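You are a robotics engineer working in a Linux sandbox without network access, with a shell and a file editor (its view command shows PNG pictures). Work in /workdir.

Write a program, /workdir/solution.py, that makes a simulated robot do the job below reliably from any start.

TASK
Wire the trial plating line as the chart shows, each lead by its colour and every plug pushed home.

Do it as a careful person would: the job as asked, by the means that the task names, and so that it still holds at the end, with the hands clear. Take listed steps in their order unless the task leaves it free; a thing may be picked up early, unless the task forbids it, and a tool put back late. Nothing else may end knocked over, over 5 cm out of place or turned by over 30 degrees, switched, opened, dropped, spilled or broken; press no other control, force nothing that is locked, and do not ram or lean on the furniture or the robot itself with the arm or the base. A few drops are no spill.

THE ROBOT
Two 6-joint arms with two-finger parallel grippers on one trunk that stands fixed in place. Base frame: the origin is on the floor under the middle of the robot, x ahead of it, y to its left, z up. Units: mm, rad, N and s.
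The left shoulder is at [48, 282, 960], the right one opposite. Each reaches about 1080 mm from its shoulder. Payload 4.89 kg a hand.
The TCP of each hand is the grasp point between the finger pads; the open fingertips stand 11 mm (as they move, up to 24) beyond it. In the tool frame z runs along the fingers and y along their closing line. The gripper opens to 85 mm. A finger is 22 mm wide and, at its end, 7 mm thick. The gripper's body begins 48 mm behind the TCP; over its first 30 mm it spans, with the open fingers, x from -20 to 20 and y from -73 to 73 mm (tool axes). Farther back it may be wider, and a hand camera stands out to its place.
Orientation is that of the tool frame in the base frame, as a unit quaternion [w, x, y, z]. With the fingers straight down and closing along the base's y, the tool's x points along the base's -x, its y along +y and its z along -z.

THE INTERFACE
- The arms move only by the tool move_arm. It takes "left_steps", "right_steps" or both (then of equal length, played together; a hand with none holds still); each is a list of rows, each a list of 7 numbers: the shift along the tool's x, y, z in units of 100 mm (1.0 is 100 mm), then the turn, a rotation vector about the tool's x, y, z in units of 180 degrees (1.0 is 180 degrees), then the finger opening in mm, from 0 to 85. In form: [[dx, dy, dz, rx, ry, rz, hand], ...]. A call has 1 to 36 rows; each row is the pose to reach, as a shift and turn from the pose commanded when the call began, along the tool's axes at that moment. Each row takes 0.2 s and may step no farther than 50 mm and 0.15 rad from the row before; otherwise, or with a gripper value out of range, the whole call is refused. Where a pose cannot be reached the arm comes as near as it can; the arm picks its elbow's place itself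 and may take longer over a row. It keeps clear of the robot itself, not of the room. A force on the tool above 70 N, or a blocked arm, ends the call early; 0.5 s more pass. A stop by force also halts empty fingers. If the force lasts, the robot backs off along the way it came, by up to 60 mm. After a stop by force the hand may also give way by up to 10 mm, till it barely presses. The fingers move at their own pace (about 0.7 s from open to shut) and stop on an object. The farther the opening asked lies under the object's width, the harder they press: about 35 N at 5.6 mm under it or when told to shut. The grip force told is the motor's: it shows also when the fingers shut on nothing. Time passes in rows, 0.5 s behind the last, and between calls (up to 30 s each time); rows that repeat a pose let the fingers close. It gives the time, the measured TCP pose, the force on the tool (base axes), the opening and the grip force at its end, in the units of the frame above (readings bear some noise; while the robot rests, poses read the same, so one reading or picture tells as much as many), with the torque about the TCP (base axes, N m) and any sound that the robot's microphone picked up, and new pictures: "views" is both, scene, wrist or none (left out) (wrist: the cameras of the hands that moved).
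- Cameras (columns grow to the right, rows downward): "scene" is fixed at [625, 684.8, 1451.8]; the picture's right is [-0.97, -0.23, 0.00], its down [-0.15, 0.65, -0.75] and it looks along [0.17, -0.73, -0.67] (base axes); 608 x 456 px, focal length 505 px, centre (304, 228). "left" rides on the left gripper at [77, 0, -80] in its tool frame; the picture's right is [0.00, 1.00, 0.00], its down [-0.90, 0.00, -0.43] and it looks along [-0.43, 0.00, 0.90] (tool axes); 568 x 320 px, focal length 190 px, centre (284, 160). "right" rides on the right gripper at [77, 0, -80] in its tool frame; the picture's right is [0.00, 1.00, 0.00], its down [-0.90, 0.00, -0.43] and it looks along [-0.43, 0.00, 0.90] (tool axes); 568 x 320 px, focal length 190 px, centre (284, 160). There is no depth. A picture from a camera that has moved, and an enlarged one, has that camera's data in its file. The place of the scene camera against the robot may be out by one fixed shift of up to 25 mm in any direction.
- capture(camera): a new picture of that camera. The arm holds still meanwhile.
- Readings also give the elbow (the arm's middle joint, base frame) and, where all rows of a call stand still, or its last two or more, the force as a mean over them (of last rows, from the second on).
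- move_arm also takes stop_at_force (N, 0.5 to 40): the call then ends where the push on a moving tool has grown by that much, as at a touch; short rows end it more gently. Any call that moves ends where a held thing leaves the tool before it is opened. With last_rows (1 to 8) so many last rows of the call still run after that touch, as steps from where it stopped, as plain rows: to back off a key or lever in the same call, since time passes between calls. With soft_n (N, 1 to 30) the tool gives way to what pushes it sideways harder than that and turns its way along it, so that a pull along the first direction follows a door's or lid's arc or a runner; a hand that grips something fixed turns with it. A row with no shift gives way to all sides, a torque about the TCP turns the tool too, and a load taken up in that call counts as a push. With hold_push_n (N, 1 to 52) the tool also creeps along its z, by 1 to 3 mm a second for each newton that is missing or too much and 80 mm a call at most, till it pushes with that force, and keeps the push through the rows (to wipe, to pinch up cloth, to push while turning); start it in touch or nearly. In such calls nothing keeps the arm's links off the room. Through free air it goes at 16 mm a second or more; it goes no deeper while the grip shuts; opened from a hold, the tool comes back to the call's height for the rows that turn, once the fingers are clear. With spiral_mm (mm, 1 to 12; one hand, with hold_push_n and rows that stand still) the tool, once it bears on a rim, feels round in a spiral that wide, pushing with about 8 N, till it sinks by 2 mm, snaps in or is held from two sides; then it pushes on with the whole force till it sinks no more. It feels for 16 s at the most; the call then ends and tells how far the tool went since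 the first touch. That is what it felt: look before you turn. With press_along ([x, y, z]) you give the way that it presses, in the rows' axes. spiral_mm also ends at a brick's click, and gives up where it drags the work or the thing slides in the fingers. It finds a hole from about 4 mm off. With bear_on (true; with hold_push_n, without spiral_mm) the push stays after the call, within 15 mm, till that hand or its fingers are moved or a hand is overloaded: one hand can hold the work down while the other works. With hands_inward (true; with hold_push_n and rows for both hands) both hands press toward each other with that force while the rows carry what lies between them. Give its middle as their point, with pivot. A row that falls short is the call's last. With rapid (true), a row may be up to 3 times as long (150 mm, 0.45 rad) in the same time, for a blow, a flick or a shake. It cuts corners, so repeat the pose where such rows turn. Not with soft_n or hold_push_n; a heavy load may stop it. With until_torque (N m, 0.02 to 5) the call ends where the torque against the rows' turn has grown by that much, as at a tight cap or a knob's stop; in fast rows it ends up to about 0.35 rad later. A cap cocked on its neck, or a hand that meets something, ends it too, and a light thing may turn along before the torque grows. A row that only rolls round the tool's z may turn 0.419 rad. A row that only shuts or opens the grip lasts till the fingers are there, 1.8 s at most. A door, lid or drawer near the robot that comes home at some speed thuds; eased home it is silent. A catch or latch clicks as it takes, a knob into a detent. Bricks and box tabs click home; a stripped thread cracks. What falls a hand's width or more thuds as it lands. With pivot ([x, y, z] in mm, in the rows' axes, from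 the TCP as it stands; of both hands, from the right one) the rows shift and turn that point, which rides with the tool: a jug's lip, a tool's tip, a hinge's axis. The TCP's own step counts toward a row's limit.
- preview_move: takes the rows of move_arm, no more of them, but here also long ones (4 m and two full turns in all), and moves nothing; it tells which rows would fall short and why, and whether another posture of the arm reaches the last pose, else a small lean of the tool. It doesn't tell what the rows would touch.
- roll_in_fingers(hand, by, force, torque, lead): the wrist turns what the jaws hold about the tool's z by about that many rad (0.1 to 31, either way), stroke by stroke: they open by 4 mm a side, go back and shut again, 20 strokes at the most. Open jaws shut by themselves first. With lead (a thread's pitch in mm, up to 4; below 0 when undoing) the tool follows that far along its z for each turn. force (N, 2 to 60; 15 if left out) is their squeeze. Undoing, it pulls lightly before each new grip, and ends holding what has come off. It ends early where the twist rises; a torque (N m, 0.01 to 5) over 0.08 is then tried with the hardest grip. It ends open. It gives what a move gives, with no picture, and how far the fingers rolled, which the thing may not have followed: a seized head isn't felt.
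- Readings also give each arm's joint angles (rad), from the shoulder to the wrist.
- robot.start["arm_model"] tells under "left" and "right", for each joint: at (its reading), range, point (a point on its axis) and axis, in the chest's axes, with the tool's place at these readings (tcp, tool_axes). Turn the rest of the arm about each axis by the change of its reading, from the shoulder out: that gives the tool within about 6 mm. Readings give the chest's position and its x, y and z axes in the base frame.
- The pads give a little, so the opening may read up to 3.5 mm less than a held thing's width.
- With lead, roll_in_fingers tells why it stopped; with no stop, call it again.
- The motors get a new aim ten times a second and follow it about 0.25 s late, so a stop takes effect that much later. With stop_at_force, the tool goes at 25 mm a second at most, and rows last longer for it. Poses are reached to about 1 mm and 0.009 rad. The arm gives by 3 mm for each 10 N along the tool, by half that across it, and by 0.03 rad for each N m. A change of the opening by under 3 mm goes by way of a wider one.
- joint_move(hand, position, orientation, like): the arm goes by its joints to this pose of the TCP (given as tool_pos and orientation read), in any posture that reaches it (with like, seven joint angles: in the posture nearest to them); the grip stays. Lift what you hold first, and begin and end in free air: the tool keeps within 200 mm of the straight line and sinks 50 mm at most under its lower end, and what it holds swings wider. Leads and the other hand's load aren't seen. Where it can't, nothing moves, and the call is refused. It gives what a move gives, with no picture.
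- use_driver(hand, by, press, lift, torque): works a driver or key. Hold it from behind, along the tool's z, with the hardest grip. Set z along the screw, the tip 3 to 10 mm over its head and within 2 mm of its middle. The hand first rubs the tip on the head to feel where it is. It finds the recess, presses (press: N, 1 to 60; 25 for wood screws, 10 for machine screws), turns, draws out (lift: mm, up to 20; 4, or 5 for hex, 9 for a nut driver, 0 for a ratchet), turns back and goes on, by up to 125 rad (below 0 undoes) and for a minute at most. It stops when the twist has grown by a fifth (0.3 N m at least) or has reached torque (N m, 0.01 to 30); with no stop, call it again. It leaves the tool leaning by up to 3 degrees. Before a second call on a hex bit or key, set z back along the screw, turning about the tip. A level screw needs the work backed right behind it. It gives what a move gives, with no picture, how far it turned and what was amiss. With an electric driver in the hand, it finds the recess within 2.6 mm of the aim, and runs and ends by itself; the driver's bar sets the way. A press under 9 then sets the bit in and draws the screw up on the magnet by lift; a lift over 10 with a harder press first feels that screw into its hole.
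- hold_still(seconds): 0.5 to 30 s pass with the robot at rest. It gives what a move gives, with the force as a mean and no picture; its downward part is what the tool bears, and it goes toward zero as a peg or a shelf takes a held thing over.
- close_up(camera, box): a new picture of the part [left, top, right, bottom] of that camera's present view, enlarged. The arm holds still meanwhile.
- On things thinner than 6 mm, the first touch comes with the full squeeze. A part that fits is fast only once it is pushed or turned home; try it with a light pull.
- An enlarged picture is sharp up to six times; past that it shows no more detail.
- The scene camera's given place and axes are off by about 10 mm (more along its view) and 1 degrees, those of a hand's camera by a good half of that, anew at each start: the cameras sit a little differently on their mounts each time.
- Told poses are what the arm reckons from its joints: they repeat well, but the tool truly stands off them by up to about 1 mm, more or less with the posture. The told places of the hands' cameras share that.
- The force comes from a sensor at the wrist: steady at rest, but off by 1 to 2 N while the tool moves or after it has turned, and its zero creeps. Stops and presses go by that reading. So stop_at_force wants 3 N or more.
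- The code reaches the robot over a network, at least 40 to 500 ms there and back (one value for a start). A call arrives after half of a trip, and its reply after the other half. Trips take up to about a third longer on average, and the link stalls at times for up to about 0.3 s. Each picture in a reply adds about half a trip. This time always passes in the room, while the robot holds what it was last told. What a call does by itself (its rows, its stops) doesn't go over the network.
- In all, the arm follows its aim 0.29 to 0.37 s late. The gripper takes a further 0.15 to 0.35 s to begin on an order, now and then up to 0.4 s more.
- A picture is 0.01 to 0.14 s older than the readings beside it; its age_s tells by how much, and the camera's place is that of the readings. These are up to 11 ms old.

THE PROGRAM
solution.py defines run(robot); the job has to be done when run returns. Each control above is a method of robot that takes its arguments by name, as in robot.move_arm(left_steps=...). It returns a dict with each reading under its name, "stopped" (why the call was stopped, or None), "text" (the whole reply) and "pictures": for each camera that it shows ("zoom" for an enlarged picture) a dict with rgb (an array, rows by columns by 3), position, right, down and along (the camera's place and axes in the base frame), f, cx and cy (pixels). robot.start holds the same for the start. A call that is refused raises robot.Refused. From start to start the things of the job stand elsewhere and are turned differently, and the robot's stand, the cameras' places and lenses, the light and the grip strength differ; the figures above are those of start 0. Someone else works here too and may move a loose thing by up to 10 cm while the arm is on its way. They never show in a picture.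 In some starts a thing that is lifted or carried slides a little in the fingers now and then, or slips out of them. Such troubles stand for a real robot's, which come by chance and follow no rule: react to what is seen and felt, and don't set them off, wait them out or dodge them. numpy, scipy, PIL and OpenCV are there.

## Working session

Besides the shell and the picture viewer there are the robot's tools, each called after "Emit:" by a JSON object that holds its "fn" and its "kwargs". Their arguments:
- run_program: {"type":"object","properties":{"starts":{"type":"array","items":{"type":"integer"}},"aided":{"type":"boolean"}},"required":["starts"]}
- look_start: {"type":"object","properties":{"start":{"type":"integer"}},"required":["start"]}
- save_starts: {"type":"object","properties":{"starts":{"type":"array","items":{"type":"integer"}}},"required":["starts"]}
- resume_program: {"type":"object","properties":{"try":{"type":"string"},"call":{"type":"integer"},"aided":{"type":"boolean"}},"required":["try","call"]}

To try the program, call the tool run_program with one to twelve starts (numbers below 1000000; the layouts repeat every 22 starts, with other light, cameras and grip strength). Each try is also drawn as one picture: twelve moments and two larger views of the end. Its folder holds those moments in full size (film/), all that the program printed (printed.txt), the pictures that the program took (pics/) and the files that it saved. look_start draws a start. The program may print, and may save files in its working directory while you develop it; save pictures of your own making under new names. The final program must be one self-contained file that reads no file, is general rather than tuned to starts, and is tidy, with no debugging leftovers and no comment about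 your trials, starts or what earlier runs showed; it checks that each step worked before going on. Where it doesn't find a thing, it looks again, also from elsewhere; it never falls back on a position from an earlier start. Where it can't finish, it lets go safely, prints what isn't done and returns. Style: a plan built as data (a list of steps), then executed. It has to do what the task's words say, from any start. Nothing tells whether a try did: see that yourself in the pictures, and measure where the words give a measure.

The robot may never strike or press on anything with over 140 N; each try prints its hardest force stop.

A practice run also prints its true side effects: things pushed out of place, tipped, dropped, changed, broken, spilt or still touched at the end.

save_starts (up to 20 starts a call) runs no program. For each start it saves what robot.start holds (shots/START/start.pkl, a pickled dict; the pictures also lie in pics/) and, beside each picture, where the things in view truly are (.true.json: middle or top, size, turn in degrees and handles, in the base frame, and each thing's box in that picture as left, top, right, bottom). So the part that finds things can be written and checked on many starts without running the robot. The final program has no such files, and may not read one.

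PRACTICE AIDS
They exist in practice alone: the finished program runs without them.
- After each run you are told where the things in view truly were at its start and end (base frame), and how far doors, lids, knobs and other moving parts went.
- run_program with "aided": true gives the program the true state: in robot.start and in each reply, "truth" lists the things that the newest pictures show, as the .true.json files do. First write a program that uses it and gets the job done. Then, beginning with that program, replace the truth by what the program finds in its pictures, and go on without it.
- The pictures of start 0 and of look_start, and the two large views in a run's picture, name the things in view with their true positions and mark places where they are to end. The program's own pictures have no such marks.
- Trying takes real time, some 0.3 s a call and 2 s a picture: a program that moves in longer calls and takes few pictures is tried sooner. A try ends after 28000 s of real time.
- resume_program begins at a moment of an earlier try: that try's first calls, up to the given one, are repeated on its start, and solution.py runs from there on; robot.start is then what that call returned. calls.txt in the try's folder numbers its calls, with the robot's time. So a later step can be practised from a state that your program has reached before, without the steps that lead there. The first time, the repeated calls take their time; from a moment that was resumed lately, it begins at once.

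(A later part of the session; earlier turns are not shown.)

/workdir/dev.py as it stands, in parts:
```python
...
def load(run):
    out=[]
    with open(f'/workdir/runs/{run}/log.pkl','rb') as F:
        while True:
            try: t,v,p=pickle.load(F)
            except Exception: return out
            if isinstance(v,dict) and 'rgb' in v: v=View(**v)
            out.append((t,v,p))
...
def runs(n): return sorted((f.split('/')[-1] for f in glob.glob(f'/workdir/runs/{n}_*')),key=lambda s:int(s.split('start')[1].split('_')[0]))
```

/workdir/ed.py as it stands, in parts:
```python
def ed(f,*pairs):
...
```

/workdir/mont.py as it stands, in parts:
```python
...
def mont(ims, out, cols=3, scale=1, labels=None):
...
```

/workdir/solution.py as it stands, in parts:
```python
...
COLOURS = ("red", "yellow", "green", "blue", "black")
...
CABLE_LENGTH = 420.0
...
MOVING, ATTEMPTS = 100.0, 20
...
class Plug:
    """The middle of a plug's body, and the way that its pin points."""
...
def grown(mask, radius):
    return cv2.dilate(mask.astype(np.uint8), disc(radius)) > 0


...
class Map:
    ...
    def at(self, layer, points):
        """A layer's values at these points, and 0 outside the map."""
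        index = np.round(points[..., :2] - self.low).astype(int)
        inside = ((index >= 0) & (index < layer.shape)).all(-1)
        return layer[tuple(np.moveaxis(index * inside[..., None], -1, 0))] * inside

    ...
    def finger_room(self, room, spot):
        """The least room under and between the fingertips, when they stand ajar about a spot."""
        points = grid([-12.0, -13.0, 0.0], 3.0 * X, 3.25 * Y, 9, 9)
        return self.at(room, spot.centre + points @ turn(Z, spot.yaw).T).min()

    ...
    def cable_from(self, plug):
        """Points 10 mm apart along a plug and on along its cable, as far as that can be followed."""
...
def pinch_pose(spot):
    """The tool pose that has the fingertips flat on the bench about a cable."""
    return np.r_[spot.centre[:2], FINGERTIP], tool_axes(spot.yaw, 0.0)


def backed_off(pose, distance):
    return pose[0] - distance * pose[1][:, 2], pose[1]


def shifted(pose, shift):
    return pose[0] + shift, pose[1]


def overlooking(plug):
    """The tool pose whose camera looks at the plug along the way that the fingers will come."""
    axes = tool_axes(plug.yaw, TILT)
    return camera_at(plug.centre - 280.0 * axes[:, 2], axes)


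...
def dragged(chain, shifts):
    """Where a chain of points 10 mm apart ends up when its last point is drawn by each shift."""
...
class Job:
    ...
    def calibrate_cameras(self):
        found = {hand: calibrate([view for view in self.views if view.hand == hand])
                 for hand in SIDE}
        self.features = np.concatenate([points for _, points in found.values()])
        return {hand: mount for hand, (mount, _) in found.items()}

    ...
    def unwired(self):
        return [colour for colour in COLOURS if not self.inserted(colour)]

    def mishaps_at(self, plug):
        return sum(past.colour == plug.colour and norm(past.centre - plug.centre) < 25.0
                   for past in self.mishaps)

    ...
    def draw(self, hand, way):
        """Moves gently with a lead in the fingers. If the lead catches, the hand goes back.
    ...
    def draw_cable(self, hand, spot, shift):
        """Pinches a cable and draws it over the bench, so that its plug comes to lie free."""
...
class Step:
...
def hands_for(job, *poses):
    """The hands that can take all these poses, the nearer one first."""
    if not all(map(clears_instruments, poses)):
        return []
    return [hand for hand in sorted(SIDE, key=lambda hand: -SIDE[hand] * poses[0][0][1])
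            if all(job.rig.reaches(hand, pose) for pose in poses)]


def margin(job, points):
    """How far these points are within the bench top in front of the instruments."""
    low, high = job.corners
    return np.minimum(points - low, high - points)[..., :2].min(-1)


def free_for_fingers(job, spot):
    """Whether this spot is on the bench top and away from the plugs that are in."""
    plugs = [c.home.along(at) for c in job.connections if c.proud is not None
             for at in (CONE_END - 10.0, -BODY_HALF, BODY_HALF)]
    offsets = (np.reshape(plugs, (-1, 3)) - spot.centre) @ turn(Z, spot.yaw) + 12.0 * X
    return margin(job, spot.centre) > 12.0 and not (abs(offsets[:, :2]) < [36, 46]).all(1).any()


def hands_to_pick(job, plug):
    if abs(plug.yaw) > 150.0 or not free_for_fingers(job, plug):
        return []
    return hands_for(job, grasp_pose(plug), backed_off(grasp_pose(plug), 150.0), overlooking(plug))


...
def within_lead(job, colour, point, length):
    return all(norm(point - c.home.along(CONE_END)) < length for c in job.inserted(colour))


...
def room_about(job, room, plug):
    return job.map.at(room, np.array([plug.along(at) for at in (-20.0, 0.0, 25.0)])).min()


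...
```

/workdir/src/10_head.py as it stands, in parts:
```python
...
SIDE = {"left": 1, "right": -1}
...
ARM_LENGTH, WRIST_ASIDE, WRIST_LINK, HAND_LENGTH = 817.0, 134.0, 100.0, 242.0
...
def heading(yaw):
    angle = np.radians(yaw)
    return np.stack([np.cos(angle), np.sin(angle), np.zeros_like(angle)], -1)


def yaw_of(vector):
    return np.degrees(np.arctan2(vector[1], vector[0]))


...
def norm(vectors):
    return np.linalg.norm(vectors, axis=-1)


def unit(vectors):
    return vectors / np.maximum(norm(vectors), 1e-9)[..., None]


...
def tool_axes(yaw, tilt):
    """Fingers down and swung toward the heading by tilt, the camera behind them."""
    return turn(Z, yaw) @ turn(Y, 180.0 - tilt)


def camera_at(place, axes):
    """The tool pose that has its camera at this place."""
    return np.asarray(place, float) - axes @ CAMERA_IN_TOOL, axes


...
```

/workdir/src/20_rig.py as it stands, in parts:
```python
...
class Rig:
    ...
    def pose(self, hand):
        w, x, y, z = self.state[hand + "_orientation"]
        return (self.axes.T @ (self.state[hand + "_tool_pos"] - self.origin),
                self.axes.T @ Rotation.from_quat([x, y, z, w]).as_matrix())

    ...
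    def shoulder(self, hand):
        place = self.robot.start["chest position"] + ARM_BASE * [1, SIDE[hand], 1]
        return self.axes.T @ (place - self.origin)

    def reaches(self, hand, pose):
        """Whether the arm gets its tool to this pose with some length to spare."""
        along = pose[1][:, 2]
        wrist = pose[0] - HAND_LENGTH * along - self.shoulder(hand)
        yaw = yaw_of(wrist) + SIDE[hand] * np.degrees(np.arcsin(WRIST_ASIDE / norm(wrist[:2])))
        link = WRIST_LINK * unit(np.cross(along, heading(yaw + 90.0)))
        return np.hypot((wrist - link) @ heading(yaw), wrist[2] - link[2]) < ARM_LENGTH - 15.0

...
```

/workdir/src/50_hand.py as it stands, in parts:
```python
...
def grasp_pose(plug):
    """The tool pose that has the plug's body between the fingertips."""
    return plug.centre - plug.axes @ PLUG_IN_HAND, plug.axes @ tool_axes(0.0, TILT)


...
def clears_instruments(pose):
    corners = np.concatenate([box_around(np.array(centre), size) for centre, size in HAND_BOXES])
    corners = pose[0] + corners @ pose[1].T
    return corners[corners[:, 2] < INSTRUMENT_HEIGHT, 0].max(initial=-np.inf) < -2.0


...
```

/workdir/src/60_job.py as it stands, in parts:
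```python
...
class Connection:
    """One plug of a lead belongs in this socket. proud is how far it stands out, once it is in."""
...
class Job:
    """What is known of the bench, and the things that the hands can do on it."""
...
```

```bash
cd /workdir && cat maps.py st.py lg.sh crop.py ed.py build.py
```

```text
import sys,glob,cv2
from mont import mont
ims=[];L=[]
for a in sys.argv[1:]:
    r,*k=a.split(':'); fs=sorted(glob.glob(f'runs/{r}/d*_map.jpg'))
    if k: fs=[f for f in fs if int(k[0])<=int(f.split('/')[-1][1:4])<=int(k[1])] if len(k)>1 else fs[int(k[0]):][:1]
    ims+=[cv2.imread(f)[:350,35:-15] for f in fs]; L+=[r.split('start')[1]+':'+f.split('/')[-1][1:4] for f in fs]
n=len(ims); sc=.3 if n>4 else .45
mont([cv2.copyMakeBorder(cv2.resize(i,None,fx=sc,fy=sc,interpolation=cv2.INTER_AREA),1,1,1,1,0) for i in ims],'v/a.png',3 if n>4 else 2,labels=L)
import sys,glob,re,numpy as np
np.set_printoptions(suppress=True,precision=2,linewidth=200)
A={}
for f in sorted(glob.glob(f'runs/{sys.argv[1]}_*/log.txt'),key=lambda f:int(re.findall(r'start(\d+)',f)[0])):
    s=open(f).read(); o=''
    for l in s.split('\n'):
        w=l.split()
        if len(w)<2: continue
        if w[1] in('pick_up','draw_cable'): c=w[3][1:]; o+=' '+('K' if c=='black' else c[0].upper())+w[2][0]+('~' if w[1][0]=='d' else '')
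        if w[1]=='plug_in': o+=re.sub(r'\D','',w[3])
        if w[1]=='set_down': o+='>'
        if w[1]=='guard': o+="'"
        if w[1]=='DROP': o+='D'
        if w[1]=='hangs': o+="^"
        if w[1]=='press_on': o+="p"
        if w[1]=='push_home': o+=" H"
        if w[1]=='TROUBLE': o+='!'+w[0]
        if w[1]=='REPLY': o+='?'
    print(re.findall(r'start(\d+)',f)[0],o)
    for k,p in dict(pick=r'_pick .*> ([\d.]+)',held=r'_held .*> ([\d.]+)',meas=r'_measure.*> ([\d.]+)',heldpitch=r' held \[.*\] (\S+)',pickpitch=r'_pick .*pitch (\S+)>',touch=r'\] touch (\S+)',pinch=r'pinch (\S+)',proudx=r'_measure\d+ <\w+ \[ *(\S+)').items(): A.setdefault(k,[]).extend(map(float,re.findall(p,s)))
for k,v in A.items():
    if v: print(k,len(v),np.percentile(v,[0,3,50,97,100]))
grep -v -E "options|survey |inspect |\] touch" runs/$1/log.txt | sed -e 's/; the commanded.*//' | cut -c1-${2:-150}
# crop.py RUN:map:x:y ... -> ortho picture + mask around a point
from dev import *
ims=[]
for a in sys.argv[1:]:
    r,n,x,y=a.split(':'); x,y=float(x),float(y)
    d=[d for t,d,_ in load(r) if t.startswith(f'd{int(n):03d}')][0]; V=views_of(d)
    m=Map(V,d['wood'],np.array([x-80,y-90]),np.array([x+80,y+90]))
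    im=np.zeros((160,180,3),np.uint8); least=np.full((160,180),np.inf)
    for v in V:
        px=v.pixels(m.plane); s=abs(m.plane[...,1]-v.place[1]); u=v.shows(px)&(s<least); least[u]=s[u]; im[u]=sample(v.rgb,px)[u]
    ims.append(np.vstack([bgr(im)[::-1,::-1],drawmap(m)]))
mont(ims,'v/a.png',len(ims),1.3)
def ed(f,*pairs):
    import glob
    f=glob.glob(f'/workdir/src/{f}_*.py')[0]; s=open(f).read()
    for a,b in zip(pairs[::2],pairs[1::2]):
        if isinstance(a,tuple):
            i=s.index(a[0]); j=s.index(a[1],i) if a[1] else len(s); s=s[:i]+b+s[j:]
        else:
            assert s.count(a)==1,(s.count(a),a); s=s.replace(a,b)
    open(f,'w').write(s)
import glob,sys
final=len(sys.argv)>1
s=''.join(open(f).read() for f in sorted(glob.glob('/workdir/src/*.py')) if not(final and '90_' in f))
if final: s=''.join(l for l in s.splitlines(True) if '#DEV' not in l)
open('/workdir/solution.py','w').write(s); compile(s,'s','exec'); print(s.count('\n'),'lines')
```

```bash
cd /workdir && export OPENBLAS_NUM_THREADS=1 && cat > cmaps.py <<'E'
# cmaps.py RUN y0 y1 n n n ... -> cropped maps
import sys,glob,cv2
from mont import mont
r=sys.argv[1]; y0,y1=int(sys.argv[2]),int(sys.argv[3]); ims=[];L=[]
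for n in sys.argv[4:]:
    f=glob.glob(f'runs/{r}/d{int(n):03d}_map.jpg')[0]
    ims.append(cv2.copyMakeBorder(cv2.imread(f)[:320,640-y1:640-y0],1,1,1,1,0)); L.append(n)
mont(ims,'v/a.png',3,0.7,labels=L)
E
python3 cmaps.py 013_start19 80 560 50 53 55 57 64 95; cat mont.py dev.py sim.py
```

```text
import sys, cv2, numpy as np
def mont(ims, out, cols=3, scale=1, labels=None):
    H=max(i.shape[0] for i in ims); W=max(i.shape[1] for i in ims)
    rows=(len(ims)+cols-1)//cols
    m=np.zeros((rows*H,cols*W,3),np.uint8)
    for k,i in enumerate(ims):
        r,c=divmod(k,cols); m[r*H:r*H+i.shape[0],c*W:c*W+i.shape[1]]=i
        if labels: 
            cv2.putText(m,str(labels[k]),(c*W+4,r*H+16),0,0.5,(0,0,0),3); cv2.putText(m,str(labels[k]),(c*W+4,r*H+16),0,0.5,(255,255,255),1)
    if scale!=1: m=cv2.resize(m,None,fx=scale,fy=scale,interpolation=cv2.INTER_AREA if scale<1 else cv2.INTER_CUBIC)
    cv2.imwrite(out,m)
if __name__=='__main__':
    mont([cv2.imread(f) for f in sys.argv[3:]],sys.argv[1],int(sys.argv[2]),labels=[f.split('/')[-1] for f in sys.argv[3:]])
import glob, pickle, sys, time
exec(''.join(open(f).read() for f in sorted(glob.glob('/workdir/src/*.py'))))
from mont import mont
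np.set_printoptions(suppress=True,precision=2,linewidth=200)
def load(run):
    out=[]
    with open(f'/workdir/runs/{run}/log.pkl','rb') as F:
        while True:
            try: t,v,p=pickle.load(F)
            except Exception: return out
            if isinstance(v,dict) and 'rgb' in v: v=View(**v)
            out.append((t,v,p))
def views_of(d): return [View(**{**v,'rgb':cv2.imdecode(v['rgb'],1)}) for v in d['views']]
def runs(n): return sorted((f.split('/')[-1] for f in glob.glob(f'/workdir/runs/{n}_*')),key=lambda s:int(s.split('start')[1].split('_')[0]))
# offline kinematic check of the planner on the saved layouts
import dev, json
from dev import *
dev.dev_log=lambda j,*a: None
O=np.array([905,-40,740.])
class R: start=pickle.load(open('shots/0/start.pkl','rb'))
def bez(a,b):
    for k in range(400,10,-5):
        t=np.linspace(0,1,40)[:,None]; P=[a.along(-25),a.along(-25-k),b.along(-25-k),b.along(-25)]
        c=(1-t)**3*P[0]+3*t*(1-t)**2*P[1]+3*t*t*(1-t)*P[2]+t**3*P[3]
        if norm(np.diff(c,axis=0)).sum()<420: break
    return c
def render(job,leads):
    m=Map.__new__(Map); m.low=np.array([-390.,-640]); m.plane=grid([*m.low,6],X,Y,390,1280); lab=np.zeros((390,1280),np.uint8)
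    px=lambda p: np.round((np.asarray(p)[...,:2]-m.low)[...,::-1]).astype(np.int32)
    for c,(a,b,cur) in leads.items():
        k=COLOURS.index(c)+1; cv2.polylines(lab,[px(cur)],False,k,4)
        for p in (a,b): cv2.fillPoly(lab,[px(p.centre+np.array([[15,6,0],[-14,6,0],[-25,3,0],[-25,-3,0],[-14,-6,0],[15,-6,0]])@p.axes.T)],k)
    m.masks={c:lab==k+1 for k,c in enumerate(COLOURS)}; m.wood=lab==0; job.map=m
    job.corners=np.array([-308,-615,6.]),np.array([-1,590,6.])
    job.loose={c:[p for p in leads[c][:2] if p.centre[2]<20 and p.centre[0]<-15] for c in COLOURS}
for n in map(int,sys.argv[1:]):
    T={}
    for f in glob.glob(f'shots/{n}/pics/*true.json'):
        for t in json.load(open(f))['things']:
            if t['name'].endswith('plug'): T[t['name'],tuple(t['centre'])]=t
    leads={}
    for c in np.random.default_rng(n).permutation(COLOURS):
        c=str(c); P=[Plug(c,np.array(t['centre'])-O,heading(t['yaw']+90.)) for k,t in T.items() if k[0].startswith(c)]
        if len(P)==0: P=[Plug(c,np.array([-80,330,6.]),X)]
        if len(P)<2: P.append(P[0].moved(119*P[0].axes[:,1]))
        leads[c]=(*P,bez(*P))
    job=Job(R); job.rig.origin=O
    job.connections=[Connection(k+1,c,np.array([0,y,45.])) for k,(c,y) in enumerate(zip('yellow red yellow blue red black blue green green black'.split(),[373,317,223,157,35,-35,-152,-218,-317,-384]))]
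    out=[]; ims=[]; t0=time.time(); tm=0
    for it in range(22):
        render(job,leads); ims.append(cv2.copyMakeBorder(cv2.resize(drawmap(job.map,[])[:308,50:-25],None,fx=.3,fy=.3,interpolation=cv2.INTER_AREA),1,1,1,1,0))
        t1=time.time(); st=plan_next(job); tm=max(tm,time.time()-t1)
        if not st: break
        h,p=st[0].arguments[:2]; c=p.colour; job.attempts[c]+=1; names=[s.action.__name__ for s in st]; a,b,cur=leads.pop(c); L=c[0].upper() if c!='black' else 'K'
        if names[0]=='draw_cable':
            if norm(a.centre-p.centre)>norm(b.centre-p.centre) or a.centre[2]>20: a,b=b,a
            a=a.moved(st[0].arguments[2]); leads[c]=(a,b,bez(a,b)); out.append(L+'~'); continue
        if a is not p: a,b=b,a
        if 'plug_in' in names: k=st[-1].arguments[0]; k.proud=0.; a=k.home; out.append(L+h[0]+str(k.number))
        if 'lay_lead' in names:
            w=st[2].arguments[1]; cur=w[0].curve; b=Plug(c,cur[-4],unit(cur[-1]-cur[-6])); cur=cur[:-5]
            if 'set_down' in names: a=w[0].landed; out.append(L+h[0]+'>')
        else:
            if 'set_down' in names: a=st[1].arguments[1].moved(-65*Z); out.append(L+h[0]+'>>')
            cur=bez(a,b)
        leads[c]=(a,b,cur)
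    print(n,' '.join(out),'OK' if all(c.done for c in job.connections) else 'FAIL','%.0f/%.0fs'%(tm,time.time()-t0),flush=True)
    mont(ims,f'v/s{n}.png',3)
```

View /workdir/v/a.png

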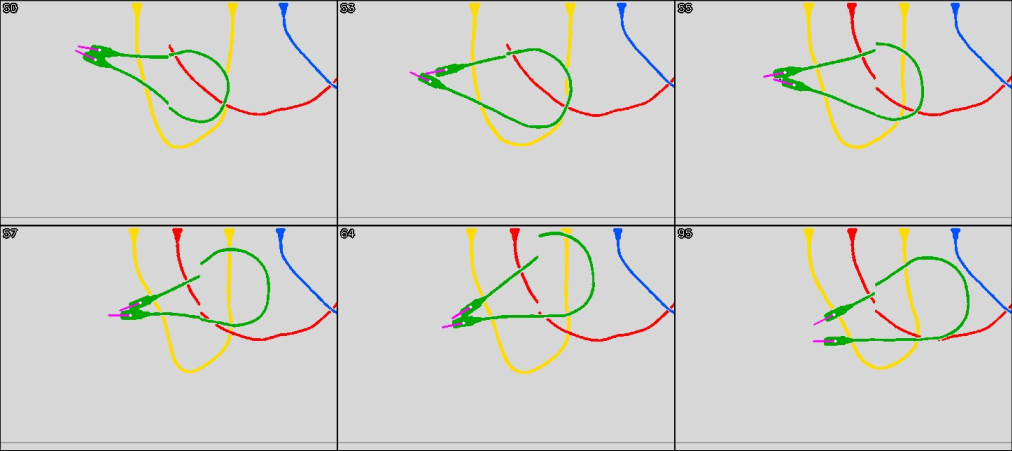

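```bash
cd /workdir && export OPENBLAS_NUM_THREADS=1 && grep -h -A1 "out of reach" runs/013_*/log.txt | cut -c1-230 | head -24; grep -h "_measure" runs/013_*/log.txt runs/012_*/log.txt | wc -l; cat > t20.py <<'E'
from dev import *
class R: start=pickle.load(open('shots/0/start.pkl','rb'))
for r in runs('013')+runs('012'):
    d=[d for t,d,_ in load(r) if 'map' in t][0]
    job=Job(R); job.rig.origin=d['origin']; job.rig.axes=d['axes']
    o=[]
    for off,tilt in (([-100,0,280],15),([-110,0,270],25),([-120,0,270],30),([-110,0,260],35)):
        s=''
        for c in d['conn']:
            hand=min(SIDE,key=lambda h:norm(job.rig.shoulder(h)-c['socket']))
            p=camera_at(c['socket']+off,tool_axes(0,tilt)); s+='.' if job.rig.reaches(hand,p) else 'X'
        o.append(s+str(p[0][[0,2]].round())+str(int(clears_instruments(p))))
    print(r,d['origin'].round(),*o)
E
python3 t20.py
```

```text
[979]  REPLY ['left hand out of reach, approached as far as the arm can: row 2 (row 2: joint 3 at its end (1 is at the shoulder); short by 0.0 mm and 0.0 rad)'] 12.7 85.1
[979]  push it sank and bears again,  snap [11.9, -0.4, 0.7]
--
[661]  REPLY ['left hand out of reach, approached as far as the arm can: row 2 (row 2: joint 3 at its end (1 is at the shoulder); short by 0.0 mm and 0.0 rad)'] 12.7 85.2
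[661]  push it sank and bears again,  snap [9.4, -0.7, 0.7]
--
[753]  REPLY ['right hand out of reach, approached as far as the arm can: row 2 (row 2: joint 3 at its end (1 is at the shoulder); short by 0.0 mm and 0.0 rad)'] 85.2 12.7
[753]  push it sank and bears again,  snap [9.5, 0.9, 0.3]
--
[1387]  REPLY ['left hand out of reach, approached as far as the arm can: row 2 (row 2: joint 3 at its end (1 is at the shoulder); short by 0.0 mm and 0.0 rad)'] 13.0 85.3
[1387]  push it sank and bears again,  snap [8.6, -0.8, 0.5]
--
[342]  REPLY ['left hand out of reach, approached as far as the arm can: row 2 (row 2: joint 3 at its end (1 is at the shoulder); short by 0.0 mm and 0.0 rad)'] 12.8 85.3
[342]  push it sank and bears again,  snap [8.0, -0.9, 0.3]
190
013_start18 [905. -40. 740.] ....X.....[ -5. 268.]1 ..........[ -6. 276.]1 ..........[-13. 285.]1 ..........[ -1. 284.]1
013_start19 [905. -39. 740.] ....X.....[ -5. 267.]1 ..........[ -6. 274.]1 ..........[-13. 283.]1 ..........[ -1. 283.]1
013_start20 [904. -90. 739.] ..........[ -5. 267.]1 ..........[ -6. 275.]1 ..........[-13. 284.]1 ..........[ -1. 283.]1
013_start21 [905. -40. 740.] ....X.....[ -5. 268.]1 ..........[ -6. 275.]1 ..........[-13. 284.]1 ..........[ -1. 284.]1
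013_start34 [906. -41. 740.] ....X.....[ -5. 267.]1 ..........[ -6. 275.]1 ..........[-13. 284.]1 ..........[ -1. 283.]1
013_start35 [905. -41. 739.] ....X.....[ -5. 268.]1 ..........[ -6. 275.]1 ..........[-13. 285.]1 ..........[ -1. 284.]1
012_start8 [905.  11. 739.] .....X....[ -5. 267.]1 ..........[ -6. 275.]1 ..........[-13. 284.]1 ..........[ -1. 283.]1
012_start9 [905. -41. 740.] ....X.....[ -5. 267.]1 ..........[ -6. 275.]1 ..........[-13. 284.]1 ..........[ -1. 283.]1
012_start10 [905. -40. 739.] ....X.....[ -5. 268.]1 ..........[ -6. 275.]1 ..........[-13. 284.]1 ..........[ -1. 284.]1
012_start11 [905. -41. 740.] ....X.....[ -5. 267.]1 ..........[ -6. 274.]1 ..........[-13. 283.]1 ..........[ -1. 283.]1
012_start15 [906. -39. 741.] ....X.....[ -5. 269.]1 ..........[ -6. 276.]1 ..........[-13. 285.]1 ..........[ -1. 285.]1
012_start16 [905. -40. 739.] ....X.....[ -5. 267.]1 ..........[ -6. 275.]1 ..........[-13. 284.]1 ..........[ -1. 283.]1
012_start27 [ 904. -139.  739.] ...X......[ -5. 268.]1 ..........[ -6. 276.]1 ..........[-13. 285.]1 ..........[ -1. 284.]1
012_start36 [906. -40. 741.] ....X.....[ -5. 267.]1 ..........[ -6. 274.]1 ..........[-13. 284.]1 ..........[ -1. 283.]1
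```

```bash
cd /workdir && export OPENBLAS_NUM_THREADS=1 && cat > t21.py <<'E'
from dev import *
import re
class R: start=pickle.load(open('shots/0/start.pkl','rb'))
def spare(rig,hand,pose):
    along = pose[1][:, 2]
    wrist = pose[0] - HAND_LENGTH * along - rig.shoulder(hand)
    yaw = yaw_of(wrist) + SIDE[hand] * np.degrees(np.arcsin(WRIST_ASIDE / norm(wrist[:2])))
    link = WRIST_LINK * unit(np.cross(along, heading(yaw + 90.0)))
    return ARM_LENGTH-np.hypot((wrist - link) @ heading(yaw), wrist[2] - link[2])
rows=[]
for r in sum((runs(a) for a in sys.argv[1:]),[]):
    d=[d for t,d,_ in load(r) if 'map' in t][0]
    job=Job(R); job.rig.origin=d['origin']; job.rig.axes=d['axes']
    s=open(f'runs/{r}/log.txt').read()
    for m in re.finditer(r'plug_in (\w+) [a-z]+(\d+)\n(.*?)(?=MAP)',s,re.S):
        c=Connection(**d['conn'][int(m[2])-1]); sp=spare(job.rig,m[1],grasp_pose(c.home))
        dep=re.findall(r'depth \[ *(\S+)',m[3]); pr=re.findall(r'_measure\d+ <\w+ \[ *(\S+)',m[3]); h=re.findall(r' held (\[.*\] \S+)',m[3])
        rows.append((round(sp,1),r,m[1],m[2],'OOR' if 'out of reach' in m[3] else '', 'snap' in m[3],dep,pr[:1],h))
rows.sort()
for x in rows[:22]: print(*x)
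print(np.percentile([float(x[7][0]) for x in rows if x[7] and x[1]>'013'],[0,3,50,97,100]))
E
python3 t21.py 012 013
```

```text
31.2 013_start34 left 6  True ['18.5'] ['-14.8'] ['[ 1.9 -0.6 -0.6] 0.88']
32.1 013_start35 left 6 OOR True ['19.3'] ['-15.1'] ['[ 2.1 -1.3 -0.8] 3.34']
32.2 013_start18 left 6 OOR True ['17.5'] ['-14.9'] ['[-0.1 -0.4 -0.2] 3.53']
32.3 012_start36 left 6 OOR True ['21.1'] ['-12.4'] ['[ 4.4  0.1 -0.5] 1.75']
32.3 013_start21 left 6 OOR True ['20.7'] ['-14.6'] ['[ 2.   0.3 -0.7] 1.59']
32.8 012_start10 left 6 OOR True ['17.9'] ['-14.6'] ['[ 0.3  0.4 -0.8] 0.67']
37.4 013_start20 right 4 OOR True ['21.'] ['-14.6'] ['[ 1.8  0.2 -1.1] 0.98']
44.3 013_start20 left 5 OOR True ['21.'] ['-15.'] ['[ 1.  -0.  -1.1] 2.65']
60.1 012_start8 left 6 OOR True ['18.8'] ['-15.'] ['[ 0.4  1.2 -1. ] 0.05']
62.7 012_start27 right 4 OOR True ['16.9'] ['-16.2'] ['[ 0.4  0.4 -0.1] 0.61']
68.6 013_start34 left 5  True ['19.8'] ['-14.9'] ['[ 0.7 -0.2 -0.5] 0.61']
69.3 012_start11 left 5 OOR True ['18.1'] ['-14.7'] ['[ 0.7 -0.3 -1. ] 2.26']
69.4 012_start16 left 5 OOR True ['18.3'] ['-14.8'] ['[ 0.3  0.3 -1.1] 1.15']
69.4 013_start18 left 5  True ['19.4'] ['-14.9'] ['[ 0.5 -0.1 -0.8] 1.26']
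69.6 013_start21 left 5  True ['20.9'] ['-14.2'] ['[ 2.2  0.4 -0.6] 0.83']
70.3 013_start19 left 5  True ['20.2'] ['-16.'] ['[ 1.2  0.2 -0.8] 1.56']
72.7 012_start15 right 5 OOR True ['24.'] ['-14.6'] ['[ 2.4  0.3 -0.7] 4.40']
72.7 012_start36 right 5 OOR True ['15.8'] ['-16.6'] ['[-0.3  0.  -1. ] 0.80']
74.4 012_start10 right 5 OOR True ['17.'] ['-15.1'] ['[ 0.9  0.5 -0.8] 0.79']
74.6 013_start35 right 5  True ['19.4'] ['-15.5'] ['[ 1.6 -0.1 -0.8] 0.40']
75.2 012_start9 right 5 OOR True ['19.5'] ['-14.6'] ['[ 1.4 -0.5 -0.7] 4.72']
94.3 012_start8 left 5 OOR True ['18.7'] ['-15.1'] ['[ 0.1  0.5 -0.9] 0.38']
[-16.   -15.63 -15.   -14.34 -14.  ]
```

```bash
cd /workdir && export OPENBLAS_NUM_THREADS=1 && cp -r src src_v3 && python3 - <<'E'
from ed import ed
ed(60,'''    def draw_cable(self, hand, spot, shift):
        """Pinches a cable and draws it over the bench, so that its plug comes to lie free."""''',
'''    def draw_cable(self, hand, spot, shift, height):
        """Pinches a cable and draws it along at this height, so that its plug comes to lie free."""''',
'''        self.draw(hand, [shifted(pose, 18.0 * Z), shifted(pose, shift + 18.0 * Z)])
''','''        self.draw(hand, [shifted(pose, offset)
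                         for offset in (height * Z, shift + height * Z, shift + DRAG_HEIGHT * Z)])
''',
'''        self.mishaps = []        # the plugs and spots on cables with which attempts have failed''',
'''        self.tried = []          # where the plugs and cables lay that a hand has gone for''',
('    def mishaps_at','    # ......'),
'''    def tries_at(self, spot):
        return sum(past.colour == spot.colour and norm(past.centre - spot.centre) < 25.0
                   for past in self.tried)

''')
ed(10,'''# The height at which a plug is brought to its socket, and that at which its lead hangs free.
CARRY_HEIGHT, HANGING_HEIGHT = 72.0, 550.0''','''# The heights at which a cable is dragged, a plug is carried and a whole lead hangs free.
DRAG_HEIGHT, CARRY_HEIGHT, HANGING_HEIGHT = 18.0, 72.0, 550.0''','MOVING, ATTEMPTS = 100.0, 20','MOVING, ATTEMPTS = 100.0, 30')
ed(70,'job.mishaps_at(plug)','job.tries_at(plug)',
('def ways_to_free','def hidden_ends'),
'''def tugs(job, plug):
    """The pulls on its cable that move a plug, as (cost, spot, shift, height, the moved plug)."""
    cable = job.map.cable_from(plug)
    room, own = job.map.room(plug.colour, cable), grown(job.map.masks[plug.colour], 2)
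    wired = np.zeros_like(own)
    for colour in set(COLOURS) - {plug.colour, *job.unwired()}:
        wired |= grown(job.map.masks[colour], 22)
    shifts = np.concatenate([length * heading(np.arange(0.0, 360.0, 20.0))
                             for length in (50.0, 80.0, 120.0, 160.0)])
    for index in range(6, len(cable) - 1):
        yaw = (yaw_of(cable[index - 1] - cable[index + 1]) + 90.0) % 180.0 - 90.0
        spot = Plug(plug.colour, cable[index], heading(yaw))
        clear = job.map.finger_room(room, spot)
        if (clear < 5.0 or not job.map.at(own, spot.centre) or not free_for_fingers(job, spot)
                or not hands_for(job, pinch_pose(spot), overlooking(spot))):
            continue
        risk = 2.0 * index + max(12.0 - clear, 0.0) + 40.0 * job.tries_at(spot)
        for shift, chain in zip(shifts, dragged(cable[:index + 1], shifts)):
            moved = Plug(plug.colour, chain[1], unit(chain[0] - chain[3]))
            crossing = job.map.at(wired, np.linspace(spot.centre, chain[-1], 9)[2:])
            if (norm(moved.centre - plug.centre) > 25.0 and margin(job, chain[-1]) > 40.0
                    and within_lead(job, plug.colour, chain[-1], CABLE_LENGTH - 10.0 * (index + 1))
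                    and not crossing[-1]):
                cost = (risk + 3.0 * max(40.0 - room_about(job, room, moved), 0.0)
                        + 25.0 * crossing.any() + 0.1 * norm(shift) + 0.2 * abs(moved.yaw)
                        + 0.5 * max(moved.centre[0] + 90.0, 0.0))
                yield cost, spot, shift, CARRY_HEIGHT if crossing.any() else DRAG_HEIGHT, moved


def ways_to_free(job, plug):
    """A way, if there is one, to draw a plug by its cable to where it can be gripped."""
    choices = sorted(tugs(job, plug), key=itemgetter(0))
    for bother, strict in ((3.0 * MOVING, True), (4.0 * MOVING, False)):
        for cost, spot, shift, height, moved in choices:
            pinch = pinch_pose(spot)
            hands = hands_for(job, pinch, shifted(pinch, shift), overlooking(spot),
                              backed_off(pinch, 130.0), shifted(pinch, shift + 110.0 * Z))
            if hands and (hands_to_pick(job, moved) or not strict):
                yield bother + 0.5 * cost, [Step(job.draw_cable, (hands[0], spot, shift, height))]
                return


''',
'''            if not worked and isinstance(thing, Plug):
                job.mishaps.append(thing)''','''            if isinstance(thing, Plug):
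                job.tried.append(thing)''')
E
cat > mkresume.py <<'E'
# mkresume.py RUN mapnumber : dev build that starts from a logged state
from dev import *
import os
r,n=sys.argv[1],int(sys.argv[2])
d=[d for t,d,_ in load(r) if t.startswith(f'd{n:03d}')][0]
os.system('python3 build.py')
open('solution.py','a').write(f'''

_run=run
def _locate(self,again):
    self.rig.mount=self.calibrate_cameras(); self.rig.origin=np.array({d['origin'].tolist()}); self.rig.axes=np.array({d['axes'].tolist()})
    self.sockets=np.array({[c['socket'].tolist() for c in d['conn']]})
def _chart(self,again):
    self.connections=[Connection(k+1,c,s,p) for k,((c,p),s) in enumerate(zip({[(c['colour'],None if c['proud'] is None else float(c['proud'])) for c in d['conn']]},self.sockets))]
Job.locate_sockets=_locate; Job.study_chart=_chart
def run(robot):
    robot.start['pictures']={{h:robot.capture(camera=h)['pictures'][h] for h in SIDE}}
    _run(robot)
''')
E
python3 mkresume.py 013_start19 50; awk '$0 ~ /96[0-9]\.|97[0-6]\./' runs/013_start19/calls.txt | cut -c1-90 | head -8
```

```text
1663 lines
458 961.1 s move_arm
459 962.9 s move_arm
460 964.2 s move_arm
461 965.2 s move_arm
462 966.5 s move_arm
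463 968.1 s move_arm
464 971.5 s move_arm
465 971.6 s close_up
```

Emit:
{"fn": "resume_program", "kwargs": {"try": "013_start19", "call": 464, "aided": false}}

```text
start 19: the program ran to its end; ended at 1277 s after 150 calls; force stops 0; side effects: none; picture: runs/014_start19/film.png
truly, at the start (base frame, mm): red lead middle [685.0, -117.0, 743.0]; red plug middle [795.0, -32.0, 746.0], turned -78.0 degrees; red plug middle [820.0, -149.0, 746.0], turned -78.0 degrees; yellow lead middle [719.0, 104.0, 744.0]; yellow plug middle [867.0, 129.0, 746.0], turned -104.0 degrees; yellow plug middle [813.0, 19.0, 746.0], turned -99.0 degrees; blue lead middle [692.0, -441.0, 743.0]; blue plug middle [781.0, -335.0, 746.0], turned -65.0 degrees; blue plug middle [831.0, -444.0, 746.0], turned -65.0 degrees; green lead middle [669.0, 195.0, 744.0]; green plug middle [799.0, 245.0, 746.0], turned -95.0 degrees; green plug middle [789.0, 126.0, 746.0], turned -94.0 degrees; black lead middle [712.0, 127.0, 743.0]; black plug middle [842.0, 174.0, 746.0], turned -95.0 degrees; black plug middle [832.0, 54.0, 746.0], turned -100.0 degrees
truly, at the end (base frame, mm): red lead middle [790.0, 138.0, 761.0]; red plug middle [893.0, 277.0, 785.0], turned -90.0 degrees; red plug middle [893.0, -5.0, 785.0], turned -90.0 degrees; yellow lead middle [772.0, 253.0, 771.0]; yellow plug middle [893.0, 183.0, 785.0], turned 90.0 degrees; yellow plug middle [893.0, 333.0, 785.0], turned -90.0 degrees; blue lead middle [798.0, -38.0, 762.0]; blue plug middle [893.0, 117.0, 785.0], turned -90.0 degrees; blue plug middle [893.0, -192.0, 785.0], turned -91.0 degrees; green lead middle [770.0, -303.0, 776.0]; green plug middle [893.0, -357.0, 785.0], turned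 90.0 degrees; green plug middle [893.0, -258.0, 785.0], turned -90.0 degrees; black lead middle [813.0, -248.0, 775.0]; black plug middle [893.0, -423.0, 785.0], turned 90.0 degrees; black plug middle [893.0, -75.0, 785.0], turned -90.0 degrees
truly, parts that move: top parts cabinet drawer slides from 0 (shut) to 365 (open) mm: 0 at the start, 0 to 0 on the way, 0 at the end
All ten plugs are home.
```

```bash
cd /workdir && export OPENBLAS_NUM_THREADS=1 && sh lg.sh 014_start19 140 | grep -v _measure | head -40; python3 maps.py 014_start19
```

```text
[972] look_around 0
[989] _locate 0
[989] _chart 0
[1000] MAP d002_map [-309. -583.  590.] 2.2 0.8 0.9 -0.0 0.0 0.9 0.9 - - 0.2
[1000] draw_cable left <green [-153.2  314.5    6. ] yaw 50.0 pitch 0.0> [-27.8 157.6   0. ] 72.00
[1016]  pinch 2.30
[1040] MAP d005_map [-309. -584.  590.] 2.1 1.2 1.8 1.1 -0.1 1.2 1.1 - - -0.1
[1040] pick_up left <green [-61. 509.   6.] yaw 15.0 pitch 0.0>
[1050]  fit d006_pick <green [-60.4 509.2   6.8] yaw 17.3 pitch 0.1> 0.71
[1060] lift_lead left <green [-61.5 438.9 571.7] yaw -1.4 pitch 60.0>
[1080] lay_lead left <green [-224.   166.     6.5] yaw 90.0 pitch 0.0>
[1098] set_down left <green [-224.   166.     6.5] yaw 90.0 pitch 0.0>
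[1117] MAP d009_map [-309. -583.  590.] 2.6 1.5 1.5 0.5 0.7 1.4 0.2 - - -0.1
[1117] pick_up right <green [-218. -263.    6.] yaw -85.0 pitch 0.0>
[1128]  fit d010_pick <green [-217.8 -261.9    5.9] yaw -86.1 pitch -0.0> 0.67
[1138] lift_lead right <green [-199.2  199.9  571.7] yaw 42.0 pitch 60.0>
[1168] lay_lead right <green [-193.5 -484.6    6.5] yaw -80.0 pitch 0.0>
[1186] plug_in right green8
[1186]  fit d011_held <green [-144.4 -218.1   70.6] yaw 0.4 pitch 5.9> 0.71
[1186]  held [ 0.4 -0.2 -0.9] 5.72 0.21 12.90
[1194]  touch x [ 2.2 -0.3  0.2]
[1200]  push it sank and bears again,  snap [7.6, 0.4, 1.3]
[1200]  depth [18.   0.4  2.2]
[1214] MAP d015_map [-309. -584.  590.] 2.0 1.2 2.1 0.2 0.5 0.8 0.2 0.7 - -0.2
[1214] pick_up right <green [-196. -481.    6.] yaw -70.0 pitch 0.0>
[1223]  fit d016_pick <green [-194.8 -481.     6.5] yaw -70.1 pitch -0.1> 0.69
[1233] carry right <green [-145.  -317.1   72. ] yaw 0.0 pitch 0.0>
[1242] plug_in right green9
[1242]  fit d017_held <green [-145.2 -316.8   70.8] yaw 0.1 pitch 0.9> 0.69
[1242]  held [ 0.2 -0.3 -1. ] 0.99 -0.15 12.90
[1250]  touch x [2.7 0.3 0.9]
[1256]  push it sank and bears again,  snap [8.4, 0.5, 0.3]
[1256]  depth [18.7  0.6  1.9]
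[1270] MAP d020_map [-309. -584.  590.] 1.8 0.9 1.4 0.2 -0.6 0.4 -0.2 0.4 -0.3 0.3
[1270] park
```

View /workdir/v/a.png

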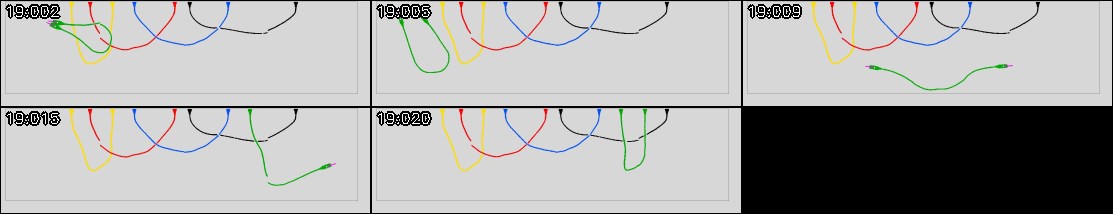

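```bash
cd /workdir && python3 build.py final && awk 'length>100{print FILENAME":"FNR": "length": "$0}' solution.py; python3 -m pyflakes solution.py 2>&1 | head; python3 - <<'E'
import ast,re
s=open('solution.py').read(); t=ast.parse(s)
names=set()
for n in ast.walk(t):
    if isinstance(n,(ast.FunctionDef,ast.ClassDef)): names.add(n.name)
for n in t.body:
    if isinstance(n,ast.Assign):
        for x in ast.walk(n.targets[0]):
            if isinstance(x,ast.Name): names.add(x.id)
print([n for n in names if len(re.findall(r'\b'+n+r'\b',s))<2])
E
```

```text
1575 lines
solution.py:259: 101:         view = View(hand, np.asarray(shot["rgb"], np.uint8), self.axes.T @ place, self.axes.T @ axes,
solution.py:501: 106:         self.masks = {name: np.zeros(shape, bool) for name in (*COLOURS, "sheen", "wood", "front", "end")}
solution.py:569: 103:         spots = self.plane[grown(distance_from(~own) > 3.0, 5) & (distance_from(~(own | others)) > 4.2)
solution.py:603: 101:         """Points 10 mm apart along a plug and on along its cable, as far as that can be followed."""
solution.py:889: 101:             views += [rig.picture_of(hand, box_around([x, along + 280.0 * side, 0.0], [115, 150, 0]))
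solution.py:893: 106:                 [sample(view.rgb, view.pixels(grid([-200, view.place[1] - 100, 0], 5 * X, 5 * Y, 30, 40)))
solution.py:904: 108:             seen = [self.apparent(view, c.home.centre) for c in self.inserted(colour) for view in views[::2]
solution.py:907: 120:                                   if all(norm(plug.centre - at) > 14.0 for at in seen)][:2 - len(self.inserted(colour))]
solution.py:911: 108:         return view.place + (point - view.place) * (view.place[2] - Map.HEIGHT) / (view.place[2] - point[2])
solution.py:1042: 103:             apart = max((norm((spot - c.socket)[:2]) for c in self.inserted(here.colour)), default=0.0)
solution.py:1112: 101:         self.rig.move({hand: [shifted(self.rig.pose(hand), 13.0 * X)]}, step=1.3, stop_at_force=30.0)
solution.py:1268: 102:     choices = [(cost + 0.4 * norm((place.centre - plug.centre)[:2]) + 0.5 * abs(place.yaw - plug.yaw),
solution.py:1370: 101:     buried = sum(burying(job, plug.colour, other) for other in job.unwired() if other != plug.colour)
solution.py:1383: 103:                          [Step(job.lay_lead, (hand, aside[1])), Step(job.set_down, (hand, aside[2]))]))
solution.py:1490: 101:                 + sum(under[lead, other] for other in later) + (0.98 * cost(*later) if later else 0))
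solution.py:1566: 103:         if all(look(job, action) for action in (job.look_around, job.locate_sockets, job.study_chart)):
python3.13: No module named pyflakes
['__str__', 'HOLE_RADIUS', 'run']
```

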